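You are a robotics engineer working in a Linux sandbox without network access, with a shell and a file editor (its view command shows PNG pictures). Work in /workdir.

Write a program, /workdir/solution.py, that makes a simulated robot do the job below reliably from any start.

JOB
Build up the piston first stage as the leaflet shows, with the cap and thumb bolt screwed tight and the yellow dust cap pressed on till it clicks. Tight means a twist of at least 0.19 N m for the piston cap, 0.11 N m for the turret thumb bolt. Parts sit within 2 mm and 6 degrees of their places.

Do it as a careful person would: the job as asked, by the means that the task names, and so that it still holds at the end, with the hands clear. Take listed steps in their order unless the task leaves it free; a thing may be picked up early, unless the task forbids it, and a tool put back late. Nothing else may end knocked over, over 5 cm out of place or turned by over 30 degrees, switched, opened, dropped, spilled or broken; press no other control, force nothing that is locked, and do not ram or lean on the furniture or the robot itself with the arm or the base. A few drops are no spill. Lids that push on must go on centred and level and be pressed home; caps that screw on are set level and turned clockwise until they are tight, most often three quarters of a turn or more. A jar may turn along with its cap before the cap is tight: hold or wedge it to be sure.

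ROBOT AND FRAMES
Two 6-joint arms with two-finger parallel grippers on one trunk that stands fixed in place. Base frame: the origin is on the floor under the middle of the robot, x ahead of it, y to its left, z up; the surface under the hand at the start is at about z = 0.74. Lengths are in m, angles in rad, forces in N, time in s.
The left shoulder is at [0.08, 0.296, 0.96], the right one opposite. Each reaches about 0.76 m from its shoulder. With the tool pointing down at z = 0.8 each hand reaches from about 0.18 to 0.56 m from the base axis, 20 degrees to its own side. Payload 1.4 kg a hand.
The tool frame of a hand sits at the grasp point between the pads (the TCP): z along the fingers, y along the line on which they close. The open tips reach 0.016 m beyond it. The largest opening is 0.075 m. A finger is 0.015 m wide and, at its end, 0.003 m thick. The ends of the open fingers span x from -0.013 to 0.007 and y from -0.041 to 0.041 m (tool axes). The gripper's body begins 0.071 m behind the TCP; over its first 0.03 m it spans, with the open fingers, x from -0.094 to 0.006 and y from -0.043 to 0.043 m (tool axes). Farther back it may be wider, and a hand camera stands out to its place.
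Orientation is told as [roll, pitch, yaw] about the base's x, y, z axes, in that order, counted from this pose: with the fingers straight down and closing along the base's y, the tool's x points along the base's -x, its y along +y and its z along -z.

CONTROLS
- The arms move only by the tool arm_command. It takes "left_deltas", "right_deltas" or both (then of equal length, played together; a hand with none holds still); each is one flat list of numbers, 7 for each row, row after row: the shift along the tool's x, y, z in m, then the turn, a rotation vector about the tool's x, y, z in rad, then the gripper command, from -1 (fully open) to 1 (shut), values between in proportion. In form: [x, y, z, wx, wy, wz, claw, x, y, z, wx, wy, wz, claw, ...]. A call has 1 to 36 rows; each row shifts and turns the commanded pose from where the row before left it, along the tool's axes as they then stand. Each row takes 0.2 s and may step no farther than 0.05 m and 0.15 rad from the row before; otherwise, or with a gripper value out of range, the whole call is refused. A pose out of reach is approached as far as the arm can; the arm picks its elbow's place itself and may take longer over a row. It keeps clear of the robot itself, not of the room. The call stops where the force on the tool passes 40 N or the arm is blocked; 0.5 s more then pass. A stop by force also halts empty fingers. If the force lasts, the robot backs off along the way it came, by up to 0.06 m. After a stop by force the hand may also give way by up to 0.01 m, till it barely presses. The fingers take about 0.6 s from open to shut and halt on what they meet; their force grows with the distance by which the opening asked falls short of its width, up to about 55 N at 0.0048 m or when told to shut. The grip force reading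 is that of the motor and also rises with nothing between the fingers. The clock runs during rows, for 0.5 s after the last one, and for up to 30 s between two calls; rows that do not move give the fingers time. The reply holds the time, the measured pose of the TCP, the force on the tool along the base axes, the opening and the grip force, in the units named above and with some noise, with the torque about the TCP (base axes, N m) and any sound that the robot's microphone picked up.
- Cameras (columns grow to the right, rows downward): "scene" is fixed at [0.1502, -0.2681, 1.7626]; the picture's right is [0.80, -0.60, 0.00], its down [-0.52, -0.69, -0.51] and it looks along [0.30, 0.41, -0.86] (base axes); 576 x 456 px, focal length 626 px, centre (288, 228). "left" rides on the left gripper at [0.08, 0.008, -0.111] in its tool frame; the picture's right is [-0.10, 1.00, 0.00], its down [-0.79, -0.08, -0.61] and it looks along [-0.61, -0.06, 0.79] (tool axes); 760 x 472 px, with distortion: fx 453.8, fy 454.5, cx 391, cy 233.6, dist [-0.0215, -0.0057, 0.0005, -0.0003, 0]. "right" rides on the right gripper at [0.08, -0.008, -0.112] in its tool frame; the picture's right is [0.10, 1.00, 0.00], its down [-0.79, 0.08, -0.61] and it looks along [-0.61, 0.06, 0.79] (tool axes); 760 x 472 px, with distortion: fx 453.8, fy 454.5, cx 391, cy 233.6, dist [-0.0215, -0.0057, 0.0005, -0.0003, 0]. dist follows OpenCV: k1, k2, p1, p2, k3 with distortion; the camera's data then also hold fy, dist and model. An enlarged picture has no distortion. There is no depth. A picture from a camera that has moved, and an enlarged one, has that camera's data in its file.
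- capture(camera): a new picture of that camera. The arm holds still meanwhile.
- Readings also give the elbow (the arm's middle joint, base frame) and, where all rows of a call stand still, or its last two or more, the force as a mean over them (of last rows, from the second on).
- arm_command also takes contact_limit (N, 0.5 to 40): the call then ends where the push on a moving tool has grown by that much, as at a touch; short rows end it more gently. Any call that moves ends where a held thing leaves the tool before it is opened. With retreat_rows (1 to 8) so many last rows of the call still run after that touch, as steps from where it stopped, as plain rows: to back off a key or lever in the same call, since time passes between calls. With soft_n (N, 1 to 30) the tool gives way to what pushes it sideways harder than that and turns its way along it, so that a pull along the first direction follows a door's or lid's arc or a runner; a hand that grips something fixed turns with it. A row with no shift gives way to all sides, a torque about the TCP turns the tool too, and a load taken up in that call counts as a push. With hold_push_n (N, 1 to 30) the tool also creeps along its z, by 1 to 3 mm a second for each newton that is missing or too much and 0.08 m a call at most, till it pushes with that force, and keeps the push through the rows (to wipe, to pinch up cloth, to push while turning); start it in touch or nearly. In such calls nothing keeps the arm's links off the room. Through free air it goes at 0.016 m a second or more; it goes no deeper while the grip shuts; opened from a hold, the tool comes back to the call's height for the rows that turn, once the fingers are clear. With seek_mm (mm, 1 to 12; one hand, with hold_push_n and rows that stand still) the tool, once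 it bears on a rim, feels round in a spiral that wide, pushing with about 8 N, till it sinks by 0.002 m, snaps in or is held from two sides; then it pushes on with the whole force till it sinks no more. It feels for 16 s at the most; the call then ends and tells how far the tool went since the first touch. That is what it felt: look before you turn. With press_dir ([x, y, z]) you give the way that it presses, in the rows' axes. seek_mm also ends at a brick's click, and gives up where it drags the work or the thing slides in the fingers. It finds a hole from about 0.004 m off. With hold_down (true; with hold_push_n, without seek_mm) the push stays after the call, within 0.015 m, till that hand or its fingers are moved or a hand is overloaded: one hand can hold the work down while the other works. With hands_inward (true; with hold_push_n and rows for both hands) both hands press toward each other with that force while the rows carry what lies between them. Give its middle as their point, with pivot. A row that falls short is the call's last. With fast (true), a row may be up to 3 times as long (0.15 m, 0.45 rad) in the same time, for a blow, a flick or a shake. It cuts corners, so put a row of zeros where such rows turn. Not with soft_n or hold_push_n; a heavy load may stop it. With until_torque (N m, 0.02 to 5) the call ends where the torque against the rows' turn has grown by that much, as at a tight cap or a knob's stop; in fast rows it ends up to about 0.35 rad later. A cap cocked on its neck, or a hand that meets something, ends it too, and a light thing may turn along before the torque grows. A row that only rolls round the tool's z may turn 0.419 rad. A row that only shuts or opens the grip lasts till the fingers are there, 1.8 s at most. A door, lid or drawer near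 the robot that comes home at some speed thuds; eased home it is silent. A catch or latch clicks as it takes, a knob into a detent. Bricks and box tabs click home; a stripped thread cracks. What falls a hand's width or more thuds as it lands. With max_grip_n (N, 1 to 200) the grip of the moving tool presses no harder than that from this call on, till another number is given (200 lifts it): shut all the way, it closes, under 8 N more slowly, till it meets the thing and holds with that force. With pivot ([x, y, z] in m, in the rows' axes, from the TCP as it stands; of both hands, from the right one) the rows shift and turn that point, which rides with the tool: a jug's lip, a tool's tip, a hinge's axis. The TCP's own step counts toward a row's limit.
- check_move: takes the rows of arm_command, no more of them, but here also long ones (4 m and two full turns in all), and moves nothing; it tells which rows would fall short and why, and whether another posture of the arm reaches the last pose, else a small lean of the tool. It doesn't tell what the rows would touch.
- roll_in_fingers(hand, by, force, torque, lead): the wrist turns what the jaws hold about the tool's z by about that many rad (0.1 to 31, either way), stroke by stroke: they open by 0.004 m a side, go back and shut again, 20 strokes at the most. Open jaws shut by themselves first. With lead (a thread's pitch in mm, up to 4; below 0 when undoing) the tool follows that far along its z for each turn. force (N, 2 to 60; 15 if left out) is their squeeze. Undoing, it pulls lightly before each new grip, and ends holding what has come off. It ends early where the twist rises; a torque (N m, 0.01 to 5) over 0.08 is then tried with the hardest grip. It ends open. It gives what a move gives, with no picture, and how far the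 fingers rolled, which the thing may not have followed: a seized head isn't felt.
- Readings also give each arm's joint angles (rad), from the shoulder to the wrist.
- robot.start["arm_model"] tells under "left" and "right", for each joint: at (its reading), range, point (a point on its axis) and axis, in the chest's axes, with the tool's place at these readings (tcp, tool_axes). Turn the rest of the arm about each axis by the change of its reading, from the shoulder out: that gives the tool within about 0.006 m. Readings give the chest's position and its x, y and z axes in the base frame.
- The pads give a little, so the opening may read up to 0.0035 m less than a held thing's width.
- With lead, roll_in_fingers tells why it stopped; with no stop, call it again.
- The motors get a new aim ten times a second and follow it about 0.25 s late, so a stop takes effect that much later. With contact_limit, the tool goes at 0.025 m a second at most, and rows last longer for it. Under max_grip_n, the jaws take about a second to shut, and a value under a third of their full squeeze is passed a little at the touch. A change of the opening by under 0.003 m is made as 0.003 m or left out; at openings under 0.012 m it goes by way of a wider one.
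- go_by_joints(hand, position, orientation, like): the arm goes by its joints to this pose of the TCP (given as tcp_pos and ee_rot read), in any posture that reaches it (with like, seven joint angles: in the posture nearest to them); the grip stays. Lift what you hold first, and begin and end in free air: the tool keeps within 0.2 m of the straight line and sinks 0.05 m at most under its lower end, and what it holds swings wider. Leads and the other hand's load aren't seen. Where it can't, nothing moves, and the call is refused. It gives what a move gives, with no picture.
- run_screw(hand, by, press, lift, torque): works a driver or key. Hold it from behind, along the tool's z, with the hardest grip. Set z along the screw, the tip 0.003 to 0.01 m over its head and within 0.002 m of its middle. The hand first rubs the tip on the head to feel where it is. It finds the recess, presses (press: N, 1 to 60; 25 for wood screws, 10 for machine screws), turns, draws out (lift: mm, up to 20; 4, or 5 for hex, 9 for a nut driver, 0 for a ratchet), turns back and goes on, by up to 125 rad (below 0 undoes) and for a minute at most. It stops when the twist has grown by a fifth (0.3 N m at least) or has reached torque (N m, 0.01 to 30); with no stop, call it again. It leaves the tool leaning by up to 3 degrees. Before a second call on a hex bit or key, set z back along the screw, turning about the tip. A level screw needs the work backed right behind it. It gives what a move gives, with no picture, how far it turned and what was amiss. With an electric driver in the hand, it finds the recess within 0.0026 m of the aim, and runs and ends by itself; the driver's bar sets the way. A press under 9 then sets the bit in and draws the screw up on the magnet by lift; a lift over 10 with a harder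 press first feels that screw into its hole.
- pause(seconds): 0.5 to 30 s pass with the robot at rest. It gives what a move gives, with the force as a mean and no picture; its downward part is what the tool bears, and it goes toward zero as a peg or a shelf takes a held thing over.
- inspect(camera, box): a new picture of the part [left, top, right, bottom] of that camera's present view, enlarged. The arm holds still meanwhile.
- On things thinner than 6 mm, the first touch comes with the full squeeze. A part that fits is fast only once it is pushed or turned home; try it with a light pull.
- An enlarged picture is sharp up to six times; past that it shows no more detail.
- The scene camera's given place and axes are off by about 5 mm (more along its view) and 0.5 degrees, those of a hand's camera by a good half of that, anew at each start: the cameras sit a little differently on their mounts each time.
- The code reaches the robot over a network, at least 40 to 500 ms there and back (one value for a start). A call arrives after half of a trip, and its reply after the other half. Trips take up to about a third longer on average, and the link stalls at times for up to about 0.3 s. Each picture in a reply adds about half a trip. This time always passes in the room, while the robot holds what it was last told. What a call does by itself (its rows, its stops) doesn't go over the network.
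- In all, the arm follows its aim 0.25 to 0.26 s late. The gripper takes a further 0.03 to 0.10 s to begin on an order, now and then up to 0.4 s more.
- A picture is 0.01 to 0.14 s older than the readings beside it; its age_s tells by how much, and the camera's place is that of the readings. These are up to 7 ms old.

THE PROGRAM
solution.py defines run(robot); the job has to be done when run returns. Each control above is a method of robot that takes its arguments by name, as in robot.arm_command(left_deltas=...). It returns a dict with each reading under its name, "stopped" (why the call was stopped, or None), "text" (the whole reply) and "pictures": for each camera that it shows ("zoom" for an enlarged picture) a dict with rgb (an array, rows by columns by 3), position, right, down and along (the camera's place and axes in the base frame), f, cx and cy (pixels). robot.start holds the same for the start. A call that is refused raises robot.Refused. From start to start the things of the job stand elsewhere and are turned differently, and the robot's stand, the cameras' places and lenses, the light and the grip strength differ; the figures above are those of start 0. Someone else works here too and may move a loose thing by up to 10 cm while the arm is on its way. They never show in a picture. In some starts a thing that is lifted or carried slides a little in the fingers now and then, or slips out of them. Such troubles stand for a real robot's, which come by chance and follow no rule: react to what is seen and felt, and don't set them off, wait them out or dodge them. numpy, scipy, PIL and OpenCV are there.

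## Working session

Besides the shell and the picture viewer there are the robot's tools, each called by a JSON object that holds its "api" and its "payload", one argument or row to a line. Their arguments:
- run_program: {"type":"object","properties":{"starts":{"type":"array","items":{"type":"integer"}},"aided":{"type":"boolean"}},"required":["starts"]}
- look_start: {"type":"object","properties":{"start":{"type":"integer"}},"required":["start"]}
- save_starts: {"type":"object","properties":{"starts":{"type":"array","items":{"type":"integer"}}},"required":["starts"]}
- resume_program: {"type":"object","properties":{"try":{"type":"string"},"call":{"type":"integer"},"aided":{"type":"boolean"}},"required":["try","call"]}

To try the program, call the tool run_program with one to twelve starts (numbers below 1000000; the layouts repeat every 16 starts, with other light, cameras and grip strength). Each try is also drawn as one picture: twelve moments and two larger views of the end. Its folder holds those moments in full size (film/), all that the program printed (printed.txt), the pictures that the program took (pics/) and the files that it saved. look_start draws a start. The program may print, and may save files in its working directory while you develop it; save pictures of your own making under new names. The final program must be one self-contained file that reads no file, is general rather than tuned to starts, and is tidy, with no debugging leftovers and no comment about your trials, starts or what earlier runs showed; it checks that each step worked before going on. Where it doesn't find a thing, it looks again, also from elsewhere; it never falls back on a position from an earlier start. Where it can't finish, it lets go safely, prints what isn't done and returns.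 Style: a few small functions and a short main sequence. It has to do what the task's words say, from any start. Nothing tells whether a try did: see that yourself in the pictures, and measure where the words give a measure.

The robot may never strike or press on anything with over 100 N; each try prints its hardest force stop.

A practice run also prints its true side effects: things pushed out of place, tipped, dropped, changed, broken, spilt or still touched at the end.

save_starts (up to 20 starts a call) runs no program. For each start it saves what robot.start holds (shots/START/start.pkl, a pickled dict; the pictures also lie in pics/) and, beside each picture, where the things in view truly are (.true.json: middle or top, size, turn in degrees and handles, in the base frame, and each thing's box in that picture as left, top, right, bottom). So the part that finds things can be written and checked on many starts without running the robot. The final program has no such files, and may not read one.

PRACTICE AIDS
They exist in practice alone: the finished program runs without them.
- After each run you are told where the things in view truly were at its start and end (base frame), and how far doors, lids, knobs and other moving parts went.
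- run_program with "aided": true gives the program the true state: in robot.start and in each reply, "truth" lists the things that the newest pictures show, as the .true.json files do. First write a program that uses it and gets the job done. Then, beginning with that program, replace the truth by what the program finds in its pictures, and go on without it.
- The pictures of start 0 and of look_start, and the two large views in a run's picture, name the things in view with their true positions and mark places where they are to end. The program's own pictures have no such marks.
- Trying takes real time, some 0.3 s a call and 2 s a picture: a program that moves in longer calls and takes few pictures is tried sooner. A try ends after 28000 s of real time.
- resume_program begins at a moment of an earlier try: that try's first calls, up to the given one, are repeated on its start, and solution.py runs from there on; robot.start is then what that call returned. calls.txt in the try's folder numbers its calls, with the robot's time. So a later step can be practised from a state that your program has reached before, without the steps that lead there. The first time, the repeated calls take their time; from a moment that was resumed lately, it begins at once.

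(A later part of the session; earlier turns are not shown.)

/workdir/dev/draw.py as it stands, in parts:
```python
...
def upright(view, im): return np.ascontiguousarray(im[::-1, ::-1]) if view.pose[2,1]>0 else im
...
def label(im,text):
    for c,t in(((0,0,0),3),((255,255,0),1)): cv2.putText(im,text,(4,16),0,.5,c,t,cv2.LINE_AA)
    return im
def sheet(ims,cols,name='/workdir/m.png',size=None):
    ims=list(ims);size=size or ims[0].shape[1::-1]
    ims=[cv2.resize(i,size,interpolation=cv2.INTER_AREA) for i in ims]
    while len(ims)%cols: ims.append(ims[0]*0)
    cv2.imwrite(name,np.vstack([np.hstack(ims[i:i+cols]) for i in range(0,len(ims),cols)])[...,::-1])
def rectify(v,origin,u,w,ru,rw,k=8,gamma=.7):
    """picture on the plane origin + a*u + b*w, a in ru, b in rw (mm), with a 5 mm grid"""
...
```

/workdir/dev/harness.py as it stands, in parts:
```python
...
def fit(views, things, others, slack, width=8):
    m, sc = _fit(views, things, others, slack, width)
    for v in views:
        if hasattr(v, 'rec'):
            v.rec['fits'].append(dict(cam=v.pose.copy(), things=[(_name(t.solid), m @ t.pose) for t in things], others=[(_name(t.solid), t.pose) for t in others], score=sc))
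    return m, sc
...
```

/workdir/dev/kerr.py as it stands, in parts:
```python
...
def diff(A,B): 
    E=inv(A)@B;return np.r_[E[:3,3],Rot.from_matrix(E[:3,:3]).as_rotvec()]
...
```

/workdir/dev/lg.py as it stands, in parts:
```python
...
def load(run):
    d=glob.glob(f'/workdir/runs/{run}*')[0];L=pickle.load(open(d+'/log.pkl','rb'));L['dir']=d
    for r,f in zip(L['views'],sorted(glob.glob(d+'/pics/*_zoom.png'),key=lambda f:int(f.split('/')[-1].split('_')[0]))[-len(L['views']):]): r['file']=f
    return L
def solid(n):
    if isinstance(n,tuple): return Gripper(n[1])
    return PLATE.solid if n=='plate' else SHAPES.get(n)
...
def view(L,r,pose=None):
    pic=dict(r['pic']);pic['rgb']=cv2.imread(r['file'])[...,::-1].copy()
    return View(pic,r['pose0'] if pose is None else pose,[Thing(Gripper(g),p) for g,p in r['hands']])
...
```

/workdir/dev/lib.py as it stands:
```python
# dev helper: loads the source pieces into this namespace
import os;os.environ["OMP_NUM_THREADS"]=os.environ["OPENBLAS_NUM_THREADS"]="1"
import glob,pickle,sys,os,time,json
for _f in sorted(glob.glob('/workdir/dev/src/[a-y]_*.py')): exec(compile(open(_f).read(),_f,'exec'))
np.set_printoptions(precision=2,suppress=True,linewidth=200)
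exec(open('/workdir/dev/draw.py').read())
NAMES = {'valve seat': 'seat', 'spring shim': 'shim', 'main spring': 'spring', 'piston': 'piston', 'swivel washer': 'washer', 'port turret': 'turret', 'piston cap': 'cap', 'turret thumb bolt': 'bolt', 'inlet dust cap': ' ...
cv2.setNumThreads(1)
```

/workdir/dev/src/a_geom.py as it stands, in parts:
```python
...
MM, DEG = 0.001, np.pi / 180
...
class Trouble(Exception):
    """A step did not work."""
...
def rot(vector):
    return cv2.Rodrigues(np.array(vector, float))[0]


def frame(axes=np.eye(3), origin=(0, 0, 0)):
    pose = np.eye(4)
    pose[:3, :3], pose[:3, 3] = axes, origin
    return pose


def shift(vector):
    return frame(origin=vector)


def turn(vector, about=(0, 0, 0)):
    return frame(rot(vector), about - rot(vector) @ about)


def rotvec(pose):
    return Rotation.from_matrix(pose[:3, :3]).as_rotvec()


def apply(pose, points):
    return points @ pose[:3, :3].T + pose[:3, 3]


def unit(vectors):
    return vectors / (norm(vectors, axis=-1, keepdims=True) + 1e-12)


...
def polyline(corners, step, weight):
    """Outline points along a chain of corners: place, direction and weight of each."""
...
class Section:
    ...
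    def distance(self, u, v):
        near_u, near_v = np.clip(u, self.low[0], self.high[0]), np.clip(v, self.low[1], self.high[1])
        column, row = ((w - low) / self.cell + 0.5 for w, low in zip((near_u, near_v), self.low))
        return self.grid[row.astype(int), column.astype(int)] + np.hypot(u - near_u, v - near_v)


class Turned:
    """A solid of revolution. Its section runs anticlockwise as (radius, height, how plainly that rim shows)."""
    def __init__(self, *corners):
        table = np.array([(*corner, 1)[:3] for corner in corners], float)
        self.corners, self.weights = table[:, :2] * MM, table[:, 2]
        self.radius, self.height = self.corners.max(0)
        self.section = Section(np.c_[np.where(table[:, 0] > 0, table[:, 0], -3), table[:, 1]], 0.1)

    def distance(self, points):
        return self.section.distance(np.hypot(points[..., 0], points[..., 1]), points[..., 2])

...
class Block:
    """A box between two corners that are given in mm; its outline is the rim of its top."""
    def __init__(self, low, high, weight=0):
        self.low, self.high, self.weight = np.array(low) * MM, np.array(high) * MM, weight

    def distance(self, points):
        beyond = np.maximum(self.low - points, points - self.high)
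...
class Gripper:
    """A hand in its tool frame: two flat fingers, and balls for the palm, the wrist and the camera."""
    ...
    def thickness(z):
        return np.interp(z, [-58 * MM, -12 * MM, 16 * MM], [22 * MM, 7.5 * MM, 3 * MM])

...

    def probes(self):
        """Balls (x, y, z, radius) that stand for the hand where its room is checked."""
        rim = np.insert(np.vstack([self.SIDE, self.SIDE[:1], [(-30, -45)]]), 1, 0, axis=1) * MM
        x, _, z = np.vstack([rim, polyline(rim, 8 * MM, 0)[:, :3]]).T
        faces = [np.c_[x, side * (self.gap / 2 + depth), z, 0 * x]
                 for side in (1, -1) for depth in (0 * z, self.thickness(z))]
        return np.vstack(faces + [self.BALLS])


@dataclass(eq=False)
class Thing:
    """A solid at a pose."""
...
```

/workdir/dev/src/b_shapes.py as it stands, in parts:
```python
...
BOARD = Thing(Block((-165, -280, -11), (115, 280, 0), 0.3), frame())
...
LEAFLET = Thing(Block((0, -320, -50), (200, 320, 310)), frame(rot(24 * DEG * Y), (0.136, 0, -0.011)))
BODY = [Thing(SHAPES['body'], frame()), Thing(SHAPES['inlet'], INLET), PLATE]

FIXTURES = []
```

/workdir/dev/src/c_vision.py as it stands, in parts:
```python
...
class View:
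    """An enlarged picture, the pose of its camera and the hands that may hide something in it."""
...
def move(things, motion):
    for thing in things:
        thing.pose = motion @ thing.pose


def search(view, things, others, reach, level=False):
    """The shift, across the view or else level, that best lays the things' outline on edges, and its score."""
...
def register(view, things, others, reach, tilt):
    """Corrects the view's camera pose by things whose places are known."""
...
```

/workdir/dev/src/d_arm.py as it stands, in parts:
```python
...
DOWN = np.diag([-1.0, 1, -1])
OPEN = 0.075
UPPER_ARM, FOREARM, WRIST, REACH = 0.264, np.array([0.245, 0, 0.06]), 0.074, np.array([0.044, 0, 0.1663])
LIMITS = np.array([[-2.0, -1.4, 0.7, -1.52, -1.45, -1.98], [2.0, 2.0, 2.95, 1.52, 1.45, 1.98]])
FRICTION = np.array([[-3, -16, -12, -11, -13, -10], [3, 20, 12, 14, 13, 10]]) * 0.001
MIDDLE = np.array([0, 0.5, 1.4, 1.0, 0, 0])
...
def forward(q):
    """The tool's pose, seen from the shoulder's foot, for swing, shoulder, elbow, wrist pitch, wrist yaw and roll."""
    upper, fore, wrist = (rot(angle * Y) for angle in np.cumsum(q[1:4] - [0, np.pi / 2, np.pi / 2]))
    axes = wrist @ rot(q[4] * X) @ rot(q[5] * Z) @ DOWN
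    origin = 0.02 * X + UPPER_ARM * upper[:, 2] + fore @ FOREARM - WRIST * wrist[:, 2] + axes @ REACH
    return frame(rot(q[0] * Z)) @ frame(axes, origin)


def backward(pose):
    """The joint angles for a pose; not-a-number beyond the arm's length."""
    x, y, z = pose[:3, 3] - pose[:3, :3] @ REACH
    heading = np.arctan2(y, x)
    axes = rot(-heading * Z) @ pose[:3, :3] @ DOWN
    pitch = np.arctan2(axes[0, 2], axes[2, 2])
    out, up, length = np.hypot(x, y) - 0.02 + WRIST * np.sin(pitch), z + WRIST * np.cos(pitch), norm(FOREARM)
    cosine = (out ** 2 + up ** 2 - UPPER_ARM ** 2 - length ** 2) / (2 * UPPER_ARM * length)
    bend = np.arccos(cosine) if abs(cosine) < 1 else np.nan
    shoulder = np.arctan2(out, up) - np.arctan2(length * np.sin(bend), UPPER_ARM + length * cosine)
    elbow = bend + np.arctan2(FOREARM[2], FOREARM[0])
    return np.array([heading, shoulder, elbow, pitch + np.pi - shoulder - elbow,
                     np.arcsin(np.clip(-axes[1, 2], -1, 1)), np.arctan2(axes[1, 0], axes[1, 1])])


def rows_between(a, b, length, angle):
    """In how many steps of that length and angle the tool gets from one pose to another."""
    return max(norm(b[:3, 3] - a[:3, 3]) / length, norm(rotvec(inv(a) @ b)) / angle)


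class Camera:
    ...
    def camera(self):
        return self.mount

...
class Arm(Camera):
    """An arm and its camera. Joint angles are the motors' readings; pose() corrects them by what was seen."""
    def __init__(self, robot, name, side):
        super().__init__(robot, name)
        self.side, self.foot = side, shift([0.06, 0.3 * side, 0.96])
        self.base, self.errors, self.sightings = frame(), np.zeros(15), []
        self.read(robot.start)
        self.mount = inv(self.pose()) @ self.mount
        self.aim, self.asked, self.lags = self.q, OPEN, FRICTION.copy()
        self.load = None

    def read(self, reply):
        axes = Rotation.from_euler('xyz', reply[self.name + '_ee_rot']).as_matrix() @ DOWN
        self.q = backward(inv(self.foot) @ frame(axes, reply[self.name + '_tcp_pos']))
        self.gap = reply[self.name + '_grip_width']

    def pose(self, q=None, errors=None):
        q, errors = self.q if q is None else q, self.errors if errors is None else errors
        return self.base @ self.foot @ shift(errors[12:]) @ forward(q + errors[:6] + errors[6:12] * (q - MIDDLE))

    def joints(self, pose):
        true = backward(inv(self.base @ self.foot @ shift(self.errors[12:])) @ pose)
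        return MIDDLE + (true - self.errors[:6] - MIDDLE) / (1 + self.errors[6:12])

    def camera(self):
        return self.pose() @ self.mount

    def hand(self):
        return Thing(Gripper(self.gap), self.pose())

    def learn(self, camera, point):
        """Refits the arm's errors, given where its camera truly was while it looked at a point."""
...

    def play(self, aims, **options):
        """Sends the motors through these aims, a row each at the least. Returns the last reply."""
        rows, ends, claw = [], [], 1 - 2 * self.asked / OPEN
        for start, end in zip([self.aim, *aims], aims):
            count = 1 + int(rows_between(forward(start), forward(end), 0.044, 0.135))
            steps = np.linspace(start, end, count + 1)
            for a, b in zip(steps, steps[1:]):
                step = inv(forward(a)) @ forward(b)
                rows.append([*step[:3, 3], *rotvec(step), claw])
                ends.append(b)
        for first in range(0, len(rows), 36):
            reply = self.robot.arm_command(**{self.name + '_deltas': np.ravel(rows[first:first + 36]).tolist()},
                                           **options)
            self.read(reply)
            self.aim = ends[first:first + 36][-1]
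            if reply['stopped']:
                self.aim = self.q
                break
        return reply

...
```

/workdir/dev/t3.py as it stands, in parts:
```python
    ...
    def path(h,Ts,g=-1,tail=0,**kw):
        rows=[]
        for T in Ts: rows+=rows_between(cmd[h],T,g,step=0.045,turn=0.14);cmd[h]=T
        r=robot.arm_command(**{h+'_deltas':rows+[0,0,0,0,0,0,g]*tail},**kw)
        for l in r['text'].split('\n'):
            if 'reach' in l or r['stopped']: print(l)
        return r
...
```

```bash
cd /workdir; cat > /tmp/a.py <<'EOF'
import sys;sys.path.insert(0,'/workdir/dev')
from lib import *
np.set_printoptions(precision=4,suppress=True,linewidth=200)
L=pickle.load(open(f'/workdir/runs/011_start0/log.pkl','rb'))
for c in L['calls'][22:36]:
    r=c['reply'];print(c['name'][:5],r['left_tcp_pos'],r['left_ee_rot'],r['left_joint angles'],'|',r['right_tcp_pos'],r['right_ee_rot'],r['right_joint angles'])
print(L['calls'][25]['reply']['text'])
A=np.array([np.r_[c['reply']['right_tcp_pos'],c['reply']['right_ee_rot'],c['reply']['right_joint angles'],c['reply']['right_elbow']] for c in L['calls']])
print(np.diff(A,axis=0).std(0)/1.414*1000)
EOF
python3 /tmp/a.py
```

```text
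arm_c [0.4648, 0.0534, 0.9372] [0.004, -0.52, -0.382] [0.565, 0.485, 0.0, 1.428, 0.716, 1.665, 0.161] | [0.2905, -0.4131, 0.9802] [0.002, 0.01, -0.003] [-0.389, 0.105, 0.0, 1.717, 1.332, 1.574, -0.386]
arm_c [0.4629, 0.0527, 0.9381] [-0.002, -0.519, -0.377] [0.567, 0.48, 0.0, 1.431, 0.719, 1.663, 0.166] | [0.2905, -0.4132, 0.9802] [0.002, 0.01, -0.005] [-0.389, 0.105, 0.0, 1.717, 1.332, 1.574, -0.386]
pause [0.4627, 0.0526, 0.9379] [-0.002, -0.519, -0.377] [0.567, 0.48, 0.0, 1.431, 0.719, 1.663, 0.166] | [0.2905, -0.4132, 0.9802] [0.002, 0.01, -0.005] [-0.389, 0.105, 0.0, 1.717, 1.332, 1.574, -0.386]
pause [0.4626, 0.0525, 0.9377] [-0.002, -0.517, -0.377] [0.567, 0.48, 0.0, 1.433, 0.719, 1.663, 0.166] | [0.2905, -0.4132, 0.9802] [0.002, 0.01, -0.005] [-0.389, 0.105, 0.0, 1.717, 1.332, 1.574, -0.386]
arm_c [0.4631, 0.0523, 0.9356] [0.005, -0.513, -0.391] [0.569, 0.489, 0.0, 1.428, 0.721, 1.663, 0.157] | [0.2904, -0.4132, 0.9802] [0.002, 0.01, -0.005] [-0.391, 0.105, 0.0, 1.717, 1.332, 1.574, -0.386]
arm_c [0.4626, 0.0517, 0.933] [0.007, -0.508, -0.393] [0.571, 0.494, 0.0, 1.428, 0.721, 1.665, 0.157] | [0.2905, -0.4132, 0.9802] [0.002, 0.01, -0.005] [-0.389, 0.105, 0.0, 1.717, 1.332, 1.574, -0.386]
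arm_c [0.462, 0.0511, 0.9315] [0.005, -0.505, -0.4] [0.571, 0.496, 0.0, 1.429, 0.719, 1.658, 0.15] | [0.2905, -0.4132, 0.9802] [0.002, 0.01, -0.005] [-0.389, 0.105, 0.0, 1.717, 1.332, 1.574, -0.386]
arm_c [0.4609, 0.0506, 0.93] [0.007, -0.503, -0.403] [0.574, 0.496, 0.0, 1.435, 0.716, 1.66, 0.15] | [0.2905, -0.4132, 0.9802] [0.002, 0.01, -0.005] [-0.389, 0.105, 0.0, 1.717, 1.332, 1.574, -0.386]
arm_c [0.4607, 0.0502, 0.9267] [0.005, -0.496, -0.403] [0.574, 0.504, 0.0, 1.435, 0.716, 1.658, 0.15] | [0.2905, -0.4132, 0.9802] [0.002, 0.01, -0.005] [-0.389, 0.105, 0.0, 1.717, 1.332, 1.574, -0.386]
arm_c [0.4603, 0.0495, 0.925] [0.002, -0.496, -0.41] [0.574, 0.504, 0.0, 1.44, 0.707, 1.651, 0.143] | [0.2905, -0.4132, 0.9802] [0.002, 0.01, -0.005] [-0.389, 0.105, 0.0, 1.717, 1.332, 1.574, -0.386]
arm_c [0.46, 0.049, 0.9234] [0.004, -0.492, -0.412] [0.574, 0.508, 0.0, 1.44, 0.707, 1.651, 0.143] | [0.2905, -0.4132, 0.9802] [0.002, 0.01, -0.005] [-0.389, 0.105, 0.0, 1.717, 1.332, 1.574, -0.386]
arm_c [0.4589, 0.0482, 0.9213] [0.003, -0.489, -0.422] [0.578, 0.51, 0.0, 1.443, 0.703, 1.646, 0.136] | [0.2905, -0.4132, 0.9802] [0.002, 0.01, -0.005] [-0.389, 0.105, 0.0, 1.717, 1.332, 1.574, -0.386]
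arm_c [0.4581, 0.0478, 0.9188] [0.004, -0.485, -0.424] [0.579, 0.513, 0.0, 1.449, 0.7, 1.646, 0.138] | [0.2905, -0.4132, 0.9802] [0.002, 0.01, -0.005] [-0.389, 0.105, 0.0, 1.717, 1.332, 1.574, -0.386]
arm_c [0.4615, 0.0511, 0.9366] [-0.004, -0.508, -0.377] [0.571, 0.489, 0.0, 1.422, 0.731, 1.662, 0.169] | [0.2905, -0.4132, 0.9802] [0.002, 0.01, -0.005] [-0.389, 0.105, 0.0, 1.717, 1.332, 1.574, -0.386]
time_s: 38.6
left_tcp_pos: [0.4626, 0.0525, 0.9377]
left_ee_rot: [-0.002, -0.517, -0.377]
left_wrist_force: [0.4, -0.2, 0.0]
left_mean force: [-0.39, 0.32, 0.64]
left_wrist_torque: [-0.02, 0.03, 0.06]
left_grip_width: 0.075
left_finger_force: 0.0
left_joint angles: [0.567, 0.48, 0.0, 1.433, 0.719, 1.663, 0.166]
left_elbow: [0.18, 0.224, 1.1939]
right_tcp_pos: [0.2905, -0.4132, 0.9802]
right_ee_rot: [0.002, 0.01, -0.005]
right_wrist_force: [0.0, 0.6, -0.1]
right_mean force: [-0.03, -0.01, 0.02]
right_wrist_torque: [0.0, -0.01, -0.01]
right_grip_width: 0.075
right_finger_force: 0.0
right_joint angles: [-0.389, 0.105, 0.0, 1.717, 1.332, 1.574, -0.386]
right_elbow: [0.104, -0.3179, 1.2229]
chest position: [-0.0, -0.0002, 0.9598]
chest axes: [[1.0, 0.0, 0.0], [0.0, 1.0, 0.0], [0.0, 0.0, 1.0]]
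[0.0184 0.04   0.0156 0.     0.     0.6537 0.4828 0.     0.     0.     0.     0.     0.     0.     0.     0.    ]
```

```bash
cd /workdir; cat > /tmp/a.py <<'EOF'
import sys;sys.path.insert(0,'/workdir/dev')
from lib import *
np.set_printoptions(precision=3,suppress=True,linewidth=200)
for s in (10,14):
    L=pickle.load(open(f'/workdir/runs/010_start{s}/log.pkl','rb'));print(L['marks'],L['B']);k=0
    for i,c in enumerate(L['calls']):
        r=c['reply']
        if 'reach' in r['text']:
            k+=1
            if k<3:
                for d in L['calls'][i-3:i+2]:
                    if d['name']=='arm_command':
                        h=[x for x in d['kw'] if 'deltas' in x][0][:-7]
                        print(d['n'],h,len(d['kw'][h+'_deltas'])//7,d['reply'][h+'_tcp_pos'],d['reply'][h+'_ee_rot'],d['reply'][h+'_joint angles'])
                print([l for l in r['text'].split('\n') if 'reach' in l])
EOF
python3 /tmp/a.py
```

```text
[28, 47, 56] [ 0.38  -0.08   0.751]
30 left 18 [0.1655, 0.08, 0.9435] [-0.036, -0.134, -1.045] [1.094, -0.056, 0.0, 2.011, 1.051, 1.541, 0.049]
32 left 8 [0.1635, 0.2372, 0.9499] [-0.016, -0.152, -0.462] [0.515, -0.576, 0.0, 2.337, 1.229, 1.564, 0.052]
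["left hand out of reach, approached as far as the arm can: row 7 (row 7: the arm would meet the robot's body; short by 0.012 m and 0.052 rad)"]
38 left 16 [0.2419, 0.4317, 1.0521] [0.005, -0.307, 0.674] [-0.621, -0.251, 0.0, 1.745, 1.342, 1.592, 0.049]
39 right 14 [0.1427, -0.2185, 0.9502] [0.016, -0.147, 0.637] [0.738, -0.593, 0.0, 2.342, 1.244, 1.569, 0.101]
41 right 11 [0.1427, -0.2185, 0.9501] [0.016, -0.147, 0.637] [0.738, -0.593, 0.0, 2.342, 1.244, 1.569, 0.101]
["right hand out of reach, approached as far as the arm can: row 1 (row 1: the arm would meet the robot's body; short by 0.016 m and 0.122 rad)"]
[28, 47, 56] [ 0.38  -0.08   0.751]
30 left 18 [0.1755, 0.0892, 0.9504] [0.033, -0.108, -1.088] [1.091, -0.045, 0.0, 1.976, 1.105, 1.606, 0.005]
32 left 8 [0.1597, 0.2464, 0.9532] [0.036, -0.124, -0.456] [0.531, -0.578, 0.0, 2.325, 1.272, 1.616, 0.075]
["left hand out of reach, approached as far as the arm can: row 7 (row 7: the arm would meet the robot's body; short by 0.005 m and 0.017 rad)"]
38 left 15 [0.2314, 0.4392, 1.0521] [0.0, -0.312, 0.736] [-0.679, -0.271, 0.0, 1.759, 1.34, 1.588, 0.054]
39 right 15 [0.138, -0.2331, 0.9554] [0.047, -0.052, 0.716] [0.653, -0.546, 0.0, 2.309, 1.33, 1.52, -0.061]
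41 right 12 [0.1393, -0.2356, 0.955] [0.044, -0.054, 0.686] [0.628, -0.552, 0.0, 2.313, 1.328, 1.524, -0.058]
["right hand out of reach, approached as far as the arm can: row 1 (row 1: the arm would meet the robot's body; short by 0.008 m and 0.07 rad)"]
```

View /workdir/runs/010_start10/film.png

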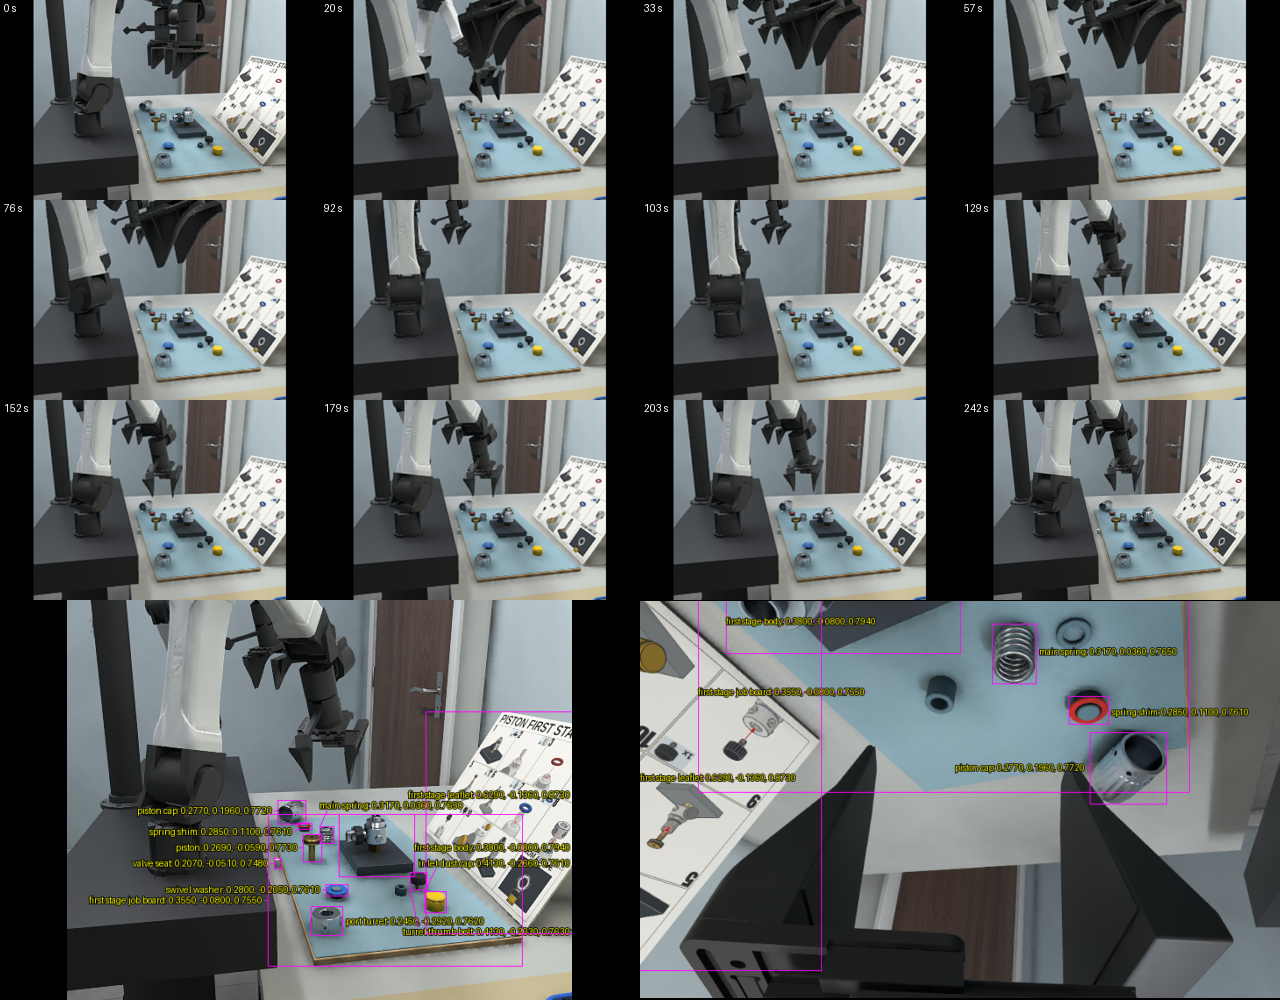

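```bash
cd /workdir
cat > /tmp/a.py <<'EOF'
import sys;sys.path.insert(0,'/workdir/dev')
from lg import *
L=load('010_start0');ims=[]
vs=[r for r in L['views'] if L['marks'][0]<r['n']<=L['marks'][1]]
print([(r['n'],r['eye']) for r in vs])
sheet([label(upright(view(L,r),view(L,r).rgb.copy()),'%d %s'%(r['n'],r['eye'])) for r in vs if r['eye']!='scene'],3,size=(608,378))
EOF
python3 /tmp/a.py
```

```text
[(29, 'scene'), (31, 'left'), (33, 'left'), (35, 'left'), (37, 'left'), (40, 'right'), (42, 'right'), (44, 'right'), (46, 'right')]
```

View /workdir/m.png

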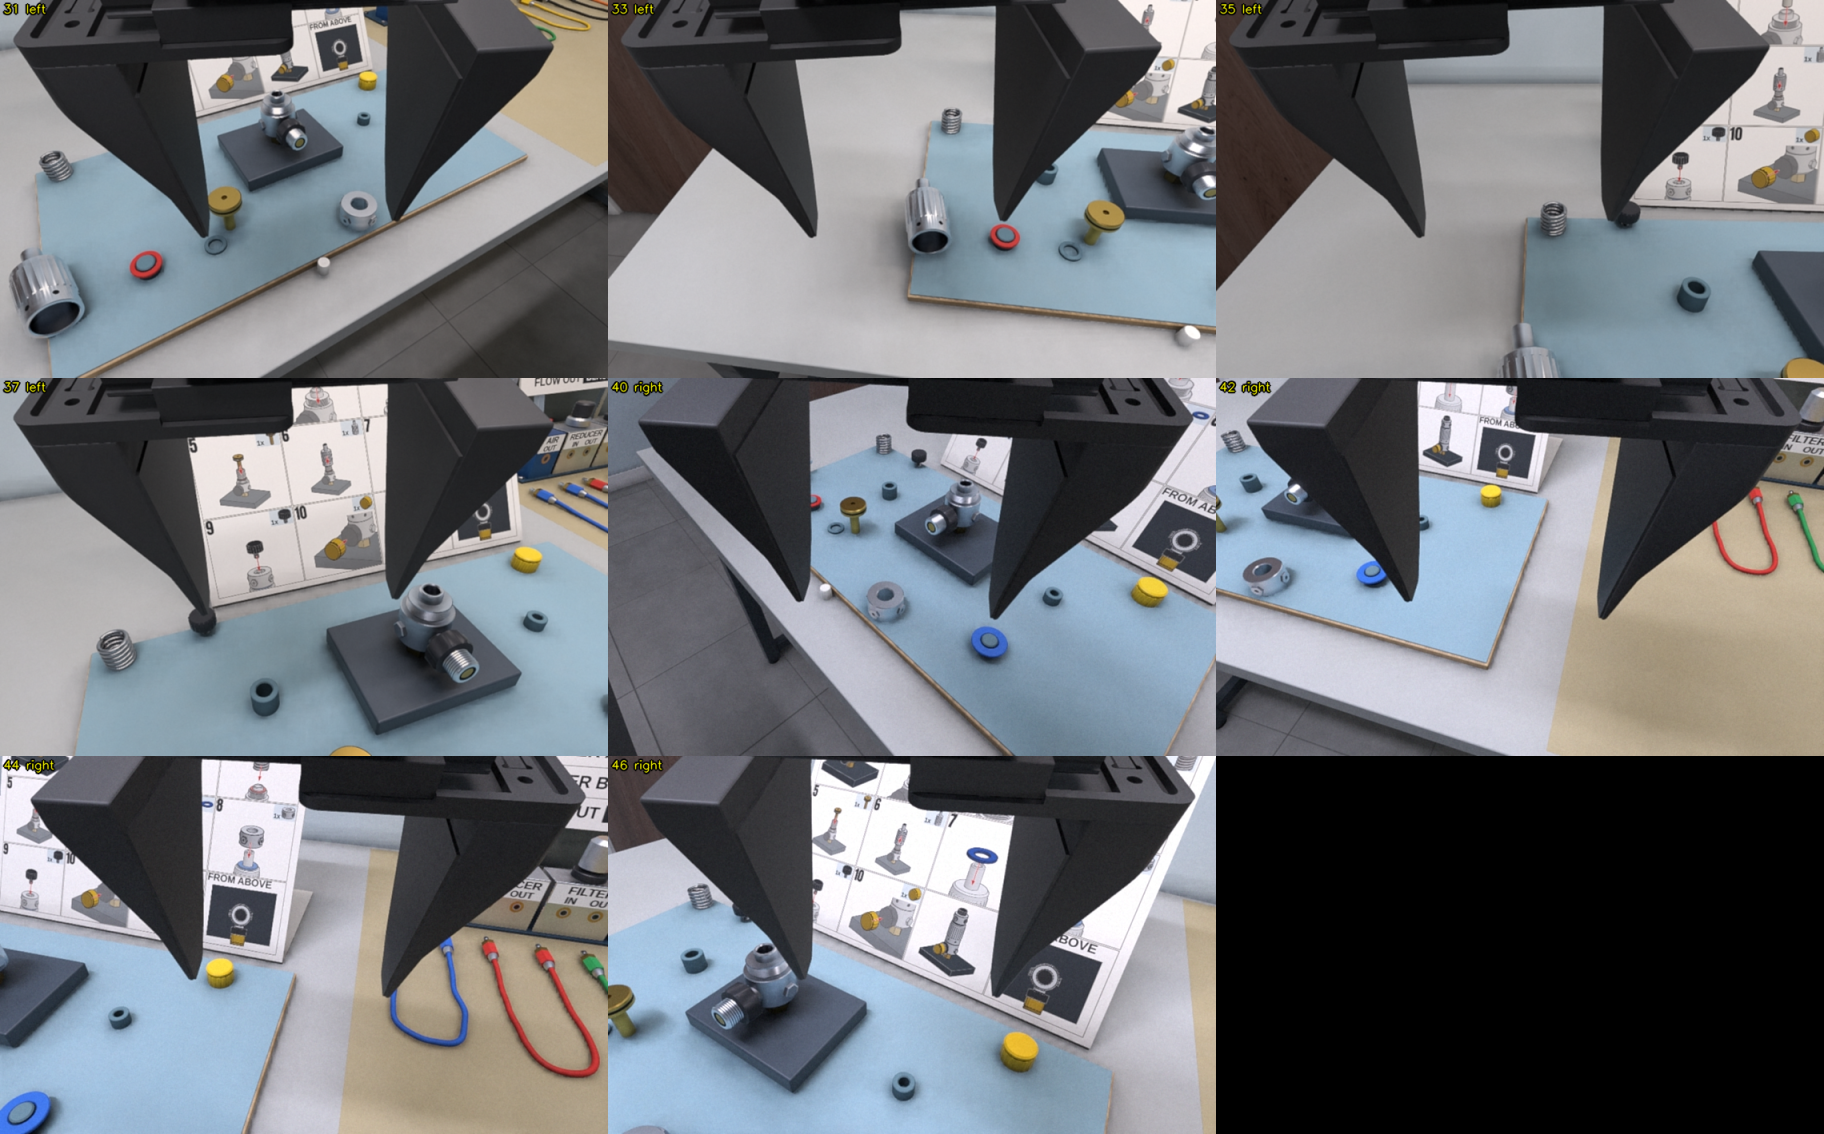

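```bash
cd /workdir; cat > /tmp/a.py <<'EOF'
import sys;sys.path.insert(0,'/workdir/dev')
from lg import *
L=load('010_start0');ims=[]
R={r['n']:r for r in L['views']}
for n,(cx,cy) in ((37,(10,130)),(31,(-100,120)),(46,(10,-110)),(31,(-95,190)),(40,(-100,-125)),(35,(10,130))):
    v=view(L,R[n]);print(register(v,BODY,[],.01,.01) if n!=35 else 0, v.pose[:3,3])
    ims.append(rectify(v,(0,0,0),X,Y,(cx-45,cx+45),(cy-40,cy+40),6))
sheet(ims,3)
EOF
python3 /tmp/a.py
```

```text
0.5391553918910587 [-0.17  0.16  0.26]
0.4577040071573676 [-0.33  0.16  0.3 ]
0.5414988427881328 [-0.15 -0.21  0.26]
0.4577040071573676 [-0.33  0.16  0.3 ]
0.43415902014676255 [-0.3  -0.21  0.3 ]
0 [-0.19  0.27  0.26]
```

View /workdir/m.png

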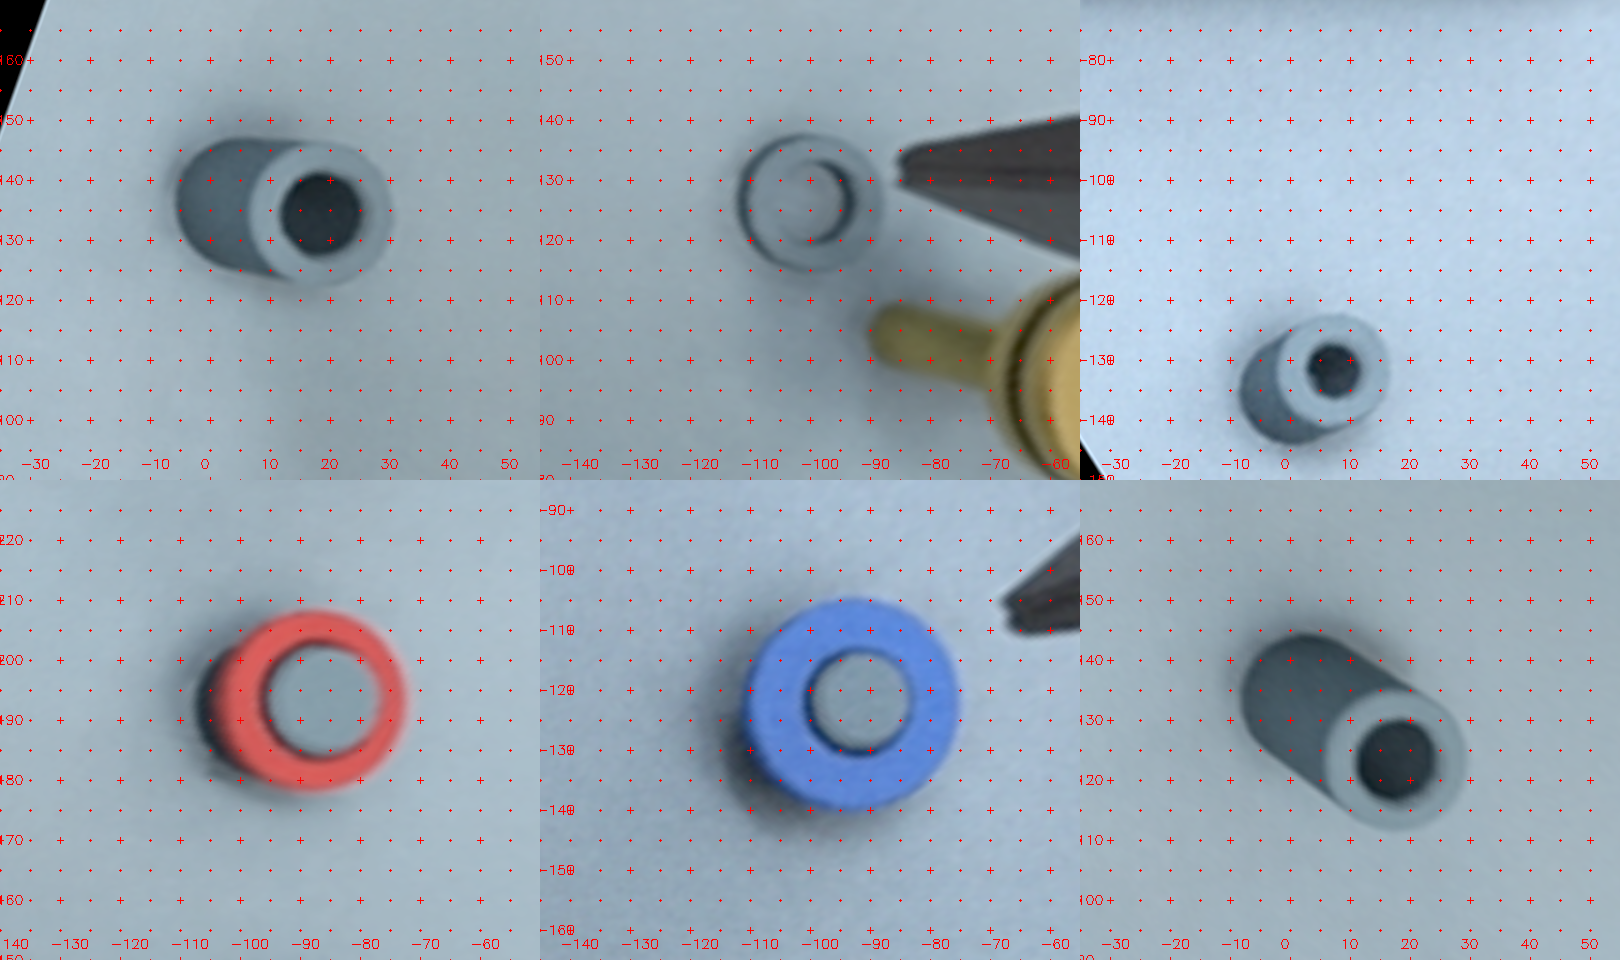

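```bash
cd /workdir; python3 - <<'EOF'
import re
p='dev/src/b_shapes.py';s=open(p).read()
s=s.replace('''

FIXTURES = []
''','''FIXTURES = [Thing(Turned((0, 0), (r, 0), (r, z), (0, z)), shift([x * MM, y * MM, 0]))
            for x, y, r, z in ((5, 135, 11, 20), (0, -135, 9, 12), (-100, 125, 11, 3), (-95, 190, 12, 9),
                               (-100, -125, 12, 9))]
''')
open(p,'w').write(s)

p='dev/src/d_arm.py';s=open(p).read()
a=s.index('def backward');b=s.index('def rows_between')
s=s[:a]+'''def backward(poses):
    """The joint angles for a pose or for many; not-a-number beyond the arm's length."""
    x, y, z = np.moveaxis(poses[..., :3, 3] - poses[..., :3, :3] @ REACH, -1, 0)
    heading, axes = np.arctan2(y, x), np.moveaxis(poses[..., :3, :3] @ DOWN, (-2, -1), (0, 1))
    across = np.cos(heading) * axes[1] - np.sin(heading) * axes[0]
    pitch = np.arctan2(np.cos(heading) * axes[0, 2] + np.sin(heading) * axes[1, 2], axes[2, 2])
    out, up, length = np.hypot(x, y) - 0.02 + WRIST * np.sin(pitch), z + WRIST * np.cos(pitch), norm(FOREARM)
    cosine = (out ** 2 + up ** 2 - UPPER_ARM ** 2 - length ** 2) / (2 * UPPER_ARM * length)
    bend = np.arccos(np.where(np.abs(cosine) < 1, cosine, np.nan))
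    shoulder = np.arctan2(out, up) - np.arctan2(length * np.sin(bend), UPPER_ARM + length * cosine)
    elbow = bend + np.arctan2(FOREARM[2], FOREARM[0])
    return np.stack([heading, shoulder, elbow, pitch + np.pi - shoulder - elbow,
                     np.arcsin(np.clip(-across[2], -1, 1)), np.arctan2(across[0], across[1])], -1)


def margin(q):
    """How far joint angles are from the nearest limit."""
    return np.nan_to_num(np.minimum(q - LIMITS[0], LIMITS[1] - q).min(-1), nan=-1)


'''+s[b:]
s=s.replace("FRICTION = np.array([[-3, -16, -12, -11, -13, -10], [3, 20, 12, 14, 13, 10]]) * 0.001","FRICTION = np.array([[-4, -20, -13, -12, -11, -9], [4, 13, 14, 9, 11, 9]]) * 0.001")
s=s.replace("self.aim, self.asked, self.lags = self.q, OPEN, FRICTION.copy()\n        self.load = None","self.aim, self.sag, self.asked, self.load = self.q, np.zeros(6), OPEN, None")
a=s.index("    def play(")
s=s[:a]+'''    def jump(self, q):
        """Goes by the joints to these angles, which also settles where the motors aim."""
        pose = self.foot @ forward(q)
        angles = Rotation.from_matrix(pose[:3, :3] @ DOWN).as_euler('xyz')
        self.read(self.robot.go_by_joints(hand=self.name, position=pose[:3, 3].tolist(), orientation=angles.tolist()))
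        self.aim = q

    def play(self, aims, **options):
        """Sends the motors through these aims, a row each at the least. Returns the last reply."""
        rows, ends, claw = [], [], 1 - 2 * self.asked / OPEN
        for start, end in zip([self.aim, *aims], aims):
            count = 1 + int(rows_between(forward(start), forward(end), 0.044, 0.135))
            steps = np.linspace(start, end, count + 1)
            for a, b in zip(steps, steps[1:]):
                step = inv(forward(a)) @ forward(b)
                rows.append([*step[:3, 3], *rotvec(step), claw])
                ends.append(b)
        for first in range(0, len(rows), 36):
            reply = self.robot.arm_command(**{self.name + '_deltas': np.ravel(rows[first:first + 36]).tolist()},
                                           **options)
            self.read(reply)
            self.aim = ends[first:first + 36][-1]
            if reply['stopped'] or 'out of reach' in reply['text']:
                self.aim = self.q
                raise Trouble(f'the {self.name} arm was stopped: {reply["stopped"] or "out of reach"}')
        return reply

    def lag(self, rising):
        """By how much each joint trails its aim while its angle rises or falls."""
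        return np.where(rising, FRICTION[1], FRICTION[0]) + self.sag

    def follow(self, path, **options):
        """Follows joint angles, with aims that lead them by the lag."""
        aims, last, lag = [], self.q, self.aim - self.q
        for q in path:
            moves = np.abs(q - last) > 0.002
            lag, last = np.where(moves, self.lag(q > last), lag), np.where(moves, q, last)
            aims.append(last + lag)
        return self.play(aims, **options)

    def line(self, goal, step):
        """The joint angles along a straight line to a pose."""
        start = self.pose()
        count = 1 + int(rows_between(start, goal, step, 0.08))
        motion, angle = goal[:3, 3] - start[:3, 3], rotvec(inv(start) @ goal)
        path = self.joints(np.array([shift(share * motion) @ start @ turn(share * angle)
                                     for share in np.linspace(0, 1, count + 1)[1:]]))
        if margin(path).min() < -0.03:
            raise Trouble(f'the {self.name} arm cannot reach there')
        return path

    def slide(self, goal, step=0.01):
        self.follow(self.line(goal, step))

    def settle(self, goal, way, within):
        """Comes up to a pose along a way, with every joint moving, and again till it rests that near the line."""
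        q = self.line(goal, 1)[-1]
        back = self.joints(shift(-0.008 * way) @ goal) - q
        rising = back < -0.001
        back += np.where(rising, -1, 1) * [0.006, 0.008, 0.008, 0.008, 0.012, 0.012]
        for _ in range(6):
            start, end = q + back + self.lag(~rising), q + self.lag(rising)
            self.play([start, start] + [end + share * (start - end) for share in (0.7, 0.45, 0.25, 0.1, 0)])
            self.sag = np.clip(self.sag + 0.7 * (q - self.q), -0.04, 0.04)
            miss = self.pose()[:3, 3] - goal[:3, 3]
            if norm(miss - 0.6 * (miss @ way) * way) < within and norm(rotvec(inv(goal) @ self.pose())) < 0.015:
                break

    def creep(self, motion, step=0.0025):
        """Goes on by a shift along the way it came, whatever it meets. Gives by how much it fell short."""
        goal = shift(motion) @ self.pose()
        self.play(self.line(goal, step) + self.aim - self.q)
        return (goal - self.pose())[:3, 3] @ unit(motion)

    def grip(self, gap, force=None):
        self.asked = np.clip(gap, 0, OPEN)
        self.play([self.aim], **({'max_grip_n': force} if force else {}))
'''
open(p,'w').write(s)
EOF
cat > dev/src/e_cell.py <<'EOF'
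# ---------------------------------------------------------------- the work place

class Cell:
    """The robot, and what is known about the things round it."""

    def __init__(self, robot):
        self.scene, self.arms = Camera(robot, 'scene'), [Arm(robot, 'left', 1), Arm(robot, 'right', -1)]
        column = Turned((0, -200), (55, -200), (55, 120), (0, 120))
        self.trunk = [Thing(Block((-400, -450, 0), (170, 450, 874)), frame())]
        self.trunk += [Thing(column, arm.foot) for arm in self.arms]
        self.stack, self.loose = list(BODY), {}

    def set_origin(self, point):
        """Puts the site frame's origin at this point of the frame used so far."""
        back = shift(-np.array(point))
        move(self.trunk, back)
        self.scene.mount = back @ self.scene.mount
        for arm in self.arms:
            arm.base = back @ arm.base

    def other(self, arm):
        return self.arms[arm is self.arms[0]]

    def look(self, eye, point, span):
        picture = eye.picture(np.array(point), span)
        return View(picture, eye.camera(), [arm.hand() for arm in self.arms])

    def things(self, but=None):
        return [thing for thing in (*self.stack, *FIXTURES, *self.loose.values()) if thing is not but]

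    def room(self, arm, poses, probes, but=None):
        """For each pose of a hand, how far its probes are from the nearest obstacle."""
        points = np.einsum('nij,kj->nki', poses[:, :3, :3], probes[:, :3]) + poses[:, None, :3, 3]
        radii = np.broadcast_to(probes[:, 3], points.shape[:2])
        room = np.minimum(self.other(arm).hand().distance(points) - 0.03, points[..., 2] + 0.011)
        for thing in (BOARD, LEAFLET, *self.trunk):
            room = np.minimum(room, thing.distance(points))
        for thing in self.things(but):
            near = norm(points - thing.pose[:3, 3], axis=-1) < thing.solid.size + radii + 0.04
            room[near] = np.minimum(room[near], thing.distance(points[near]))
        return (room - radii).min(1)


def strain(arm, poses):
    """A cost that grows toward the joints' limits."""
    spare = margin(arm.joints(poses))
    return np.where(spare > 0, np.exp(-np.abs(spare) / 0.1), np.inf)


def travel(cell, arm, goal):
    """Takes the hand to a pose by its joints, as low as the obstacles allow."""
    ends, routes, probes = np.array([arm.q, arm.joints(goal)]), [], Gripper(arm.gap).probes(arm.load)
    if margin(ends[1]) < -0.03:
        raise Trouble(f'the {arm.name} arm cannot reach there')
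    for height in (-1, 0.06, 0.1, 0.14, 0.18, 0.22, 0.27, 0.33):
        lifts = [max(height - arm.pose(q)[2, 3], 0) / norm(forward(q)[:2, 3]) for q in ends]
        over = np.clip(ends + np.outer(lifts, [0, -1, 0, 1, 0, 0]), *LIMITS)
        corners = [ends[0], *over, ends[1]]
        path = np.vstack([np.linspace(a, b, 2 + int(rows_between(forward(a), forward(b), 0.03, 0.11)))[1:]
                          for a, b in zip(corners, corners[1:]) if np.abs(a - b).max() > 0] or [ends[1]])
        fine = np.vstack([path, (path[1:] + path[:-1]) / 2])
        room = cell.room(arm, np.array([arm.pose(q) for q in fine]), probes)
        routes.append((np.exp(-room / 0.006).sum() + 0.01 * len(path), room.min(), path))
    _, room, path = min(routes, key=lambda route: route[0])
    if room < -0.003:
        raise Trouble(f'no free way for the {arm.name} arm')
    arm.follow([*path[:-1], (path[-1] * 3 + path[max(len(path) - 2, 0)]) / 4, path[-1]])


def parking(arm):
    return np.array([0.45 * arm.side, -0.15, 1.75, 1.35, 0, 0])


def park(cell, arm):
    if np.abs(arm.q - parking(arm)).max() > 0.1:
        travel(cell, arm, arm.pose(parking(arm)))


def vantage(cell, arm, point, distance, heading, pitch, aside=0.45):
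    """A free pose whose camera looks at a point, with the hand about so turned from the arm's line and so pitched."""
    bearing = np.arctan2(*(point - (arm.base @ arm.foot)[:3, 3])[1::-1])
    yaw, tilt, scale = np.mgrid[-1.6:1.61:0.2, -0.36:1.11:0.16, 0.85:1.2:0.15].reshape(3, -1)
    poses = np.tile(frame(), (len(yaw), 1, 1))
    poses[:, :3, :3] = Rotation.from_euler('yz', np.c_[-tilt, bearing + yaw]).as_matrix() @ DOWN
    ray = np.outer(scale * distance, rot(-aside * Y) @ Z) + arm.mount[:3, 3]
    poses[:, :3, 3] = point - np.einsum('nij,nj->ni', poses[:, :3, :3], ray)
    costs = strain(arm, poses) + (yaw - heading) ** 2 + 2 * (tilt - pitch) ** 2 + 4 * (scale - 1) ** 2
    best = np.argsort(costs)[:150]
    costs = costs[best] + np.exp((0.03 - cell.room(arm, poses[best], Gripper(OPEN).probes())) / 0.01)
    return poses[best[costs.argmin()]]


def calibrate(cell, arm):
    """Finds where the camera sits on the hand, and how the arm's readings differ from its true poses."""
    middle, seen = 0.05 * Z, 0
    for heading, pitch in ((0, 0.5), (-0.8, 0.2), (-0.4, 0.9), (0.5, 0.1), (0.9, 0.7), (0, 0.2), (0.4, 0.6)):
        travel(cell, arm, vantage(cell, arm, middle, 0.27 if seen else 0.33, heading * arm.side, pitch))
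        if not seen:
            view = cell.look(arm, arm.pose()[:3, 3], 0.07)
            fingers, view.hands = [arm.hand()], []
            view.pose = inv(search(view, fingers, [], 0.012)[0]) @ view.pose
            motion, score = fit([view], fingers, [], [0.004] * 3 + [0.005] * 3, 10)
            if score < 0.35:
                continue
            arm.mount = inv(motion @ arm.pose()) @ view.pose
        view = cell.look(arm, middle, 0.16 if seen else 0.22)
        if register(view, BODY, [], *((0.02, 0.04) if seen else (0.055, 0.08))) > 0.3:
            arm.learn(view.pose, 0.08 * Z)
            seen += 1
        if seen == 5:
            break
    if seen < 3:
        raise Trouble(f'the {arm.name} camera did not find the body')
    park(cell, arm)


def set_up(robot):
    """Finds the body and calibrates both arms on it."""
    cell = Cell(robot)
    cell.set_origin((0.455, 0, 0.751))
    view = View(cell.scene.lens, cell.scene.mount, [arm.hand() for arm in cell.arms])
    cell.set_origin(search(view, [*BODY, BOARD], [], 0.16, level=True)[0][:3, 3])
    for arm in cell.arms:
        arm.jump(parking(arm))
    for arm in cell.arms:
        calibrate(cell, arm)
    return cell


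EOF
python3 - <<'EOF'
p='/workdir/dev/src/a_geom.py';s=open(p).read()
s=s.replace("""        self.radius, self.height = self.corners.max(0)
""","""        (self.radius, self.height), self.size = self.corners.max(0), norm(self.corners, axis=1).max()
        self.rims = np.vstack([np.insert(self.corners, 1, 0, axis=1) @ rot(k * np.pi / 6 * Z) for k in range(12)])
""")
s=s.replace("""        self.low, self.high, self.weight = np.array(low) * MM, np.array(high) * MM, weight
""","""        self.low, self.high, self.weight = np.array(low) * MM, np.array(high) * MM, weight
        self.size = norm(np.maximum(-self.low, self.high))
""")
a=s.index("    def probes(self)");b=s.index("@dataclass(eq=False)")
s=s[:a]+'''    def probes(self, load=None):
        """Balls (x, y, z, radius) that stand for the hand and its load where their room is checked."""
        rim = np.insert(self.SIDE[[5, 4, 3, 2, 1, 0, 8, 7]], 1, 0, axis=1) * MM
        x, _, z = np.vstack([rim, polyline(rim, 9 * MM, 0)[:, :3]]).T
        balls = [np.c_[x, side * (self.gap / 2 + depth), z, 0 * x]
                 for side in (1, -1) for depth in (0 * z, self.thickness(z))]
        if load:
            balls.append(np.insert(apply(load.pose, load.solid.rims[::2]), 3, 0, axis=1))
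        balls = np.vstack(balls + [self.BALLS])
        balls[:, 3] += 0.03 * np.hypot(balls[:, 0], balls[:, 2] - 0.016)
        return balls


'''+s[b:]
open(p,'w').write(s)
EOF
python3 - <<'EOF'
import sys;sys.path.insert(0,'/workdir/dev')
from lib import *
q=np.array([.3,.5,1.2,.7,-.4,1.1]);print(backward(forward(q))-q, backward(np.array([forward(q)]*2)).shape, len(Gripper(.03).probes()))
d=pickle.load(open('/workdir/shots/0/start.pkl','rb'))
for j in d['arm_model']['left']['joints'] if 'joints' in d['arm_model']['left'] else [d['arm_model']['left']]: print(j)
for s in range(16):
    T={t['name']:t for t in json.load(open(f'/workdir/shots/{s}/pics/000_scene.true.json'))}
    print(s,[(NAMES[n],t['yaw'],t['tilt']) for n,t in T.items() if n in NAMES and t.get('tilt',0)>3], [v for k,v in NAMES.items() if k not in T])
EOF
```

```text
[-0. -0.  0.  0.  0.  0.] (2, 6) 125
{'at': [0.19635, 0.11764, 0.0, 1.60239, 1.41773, 1.58319, 0.19443], 'range': [[-2.58309, 3.01942], [-1.53589, 2.05949], [0.0, 0.0], [0.03491, 3.05433], [-1.53589, 1.53589], [0.03491, 3.10669], [-2.05949, 2.05949]], 'point': [[0.06, 0.3, -0.0409], [0.0796, 0.2961, 0.0], [0.0796, 0.2961, 0.0], [0.11, 0.29, 0.2622], [0.3564, 0.241, 0.2851], [0.3954, 0.2333, 0.2112], [0.3569, 0.2414, 0.1758]], 'axis': [[0.0, 0.0, -1.0], [0.1952, 0.9808, 0.0], [0.0, 0.0, 0.0], [0.1952, 0.9808, 0.0], [0.1952, 0.9808, 0.0], [0.9808, -0.1952, 0.0038], [-0.0061, -0.0114, 0.9999]], 'slides': [False, False, False, False, False, False, False], 'tcp': [0.3137, 0.243, 0.0445], 'tool_axes': [[-1.0, 0.0021, -0.0061], [0.002, 0.9999, 0.0114], [0.0061, 0.0114, -0.9999]]}Traceback (most recent call last):
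  File "<stdin>", line 7, in <module>
TypeError: string indices must be integers, not 'str'
```

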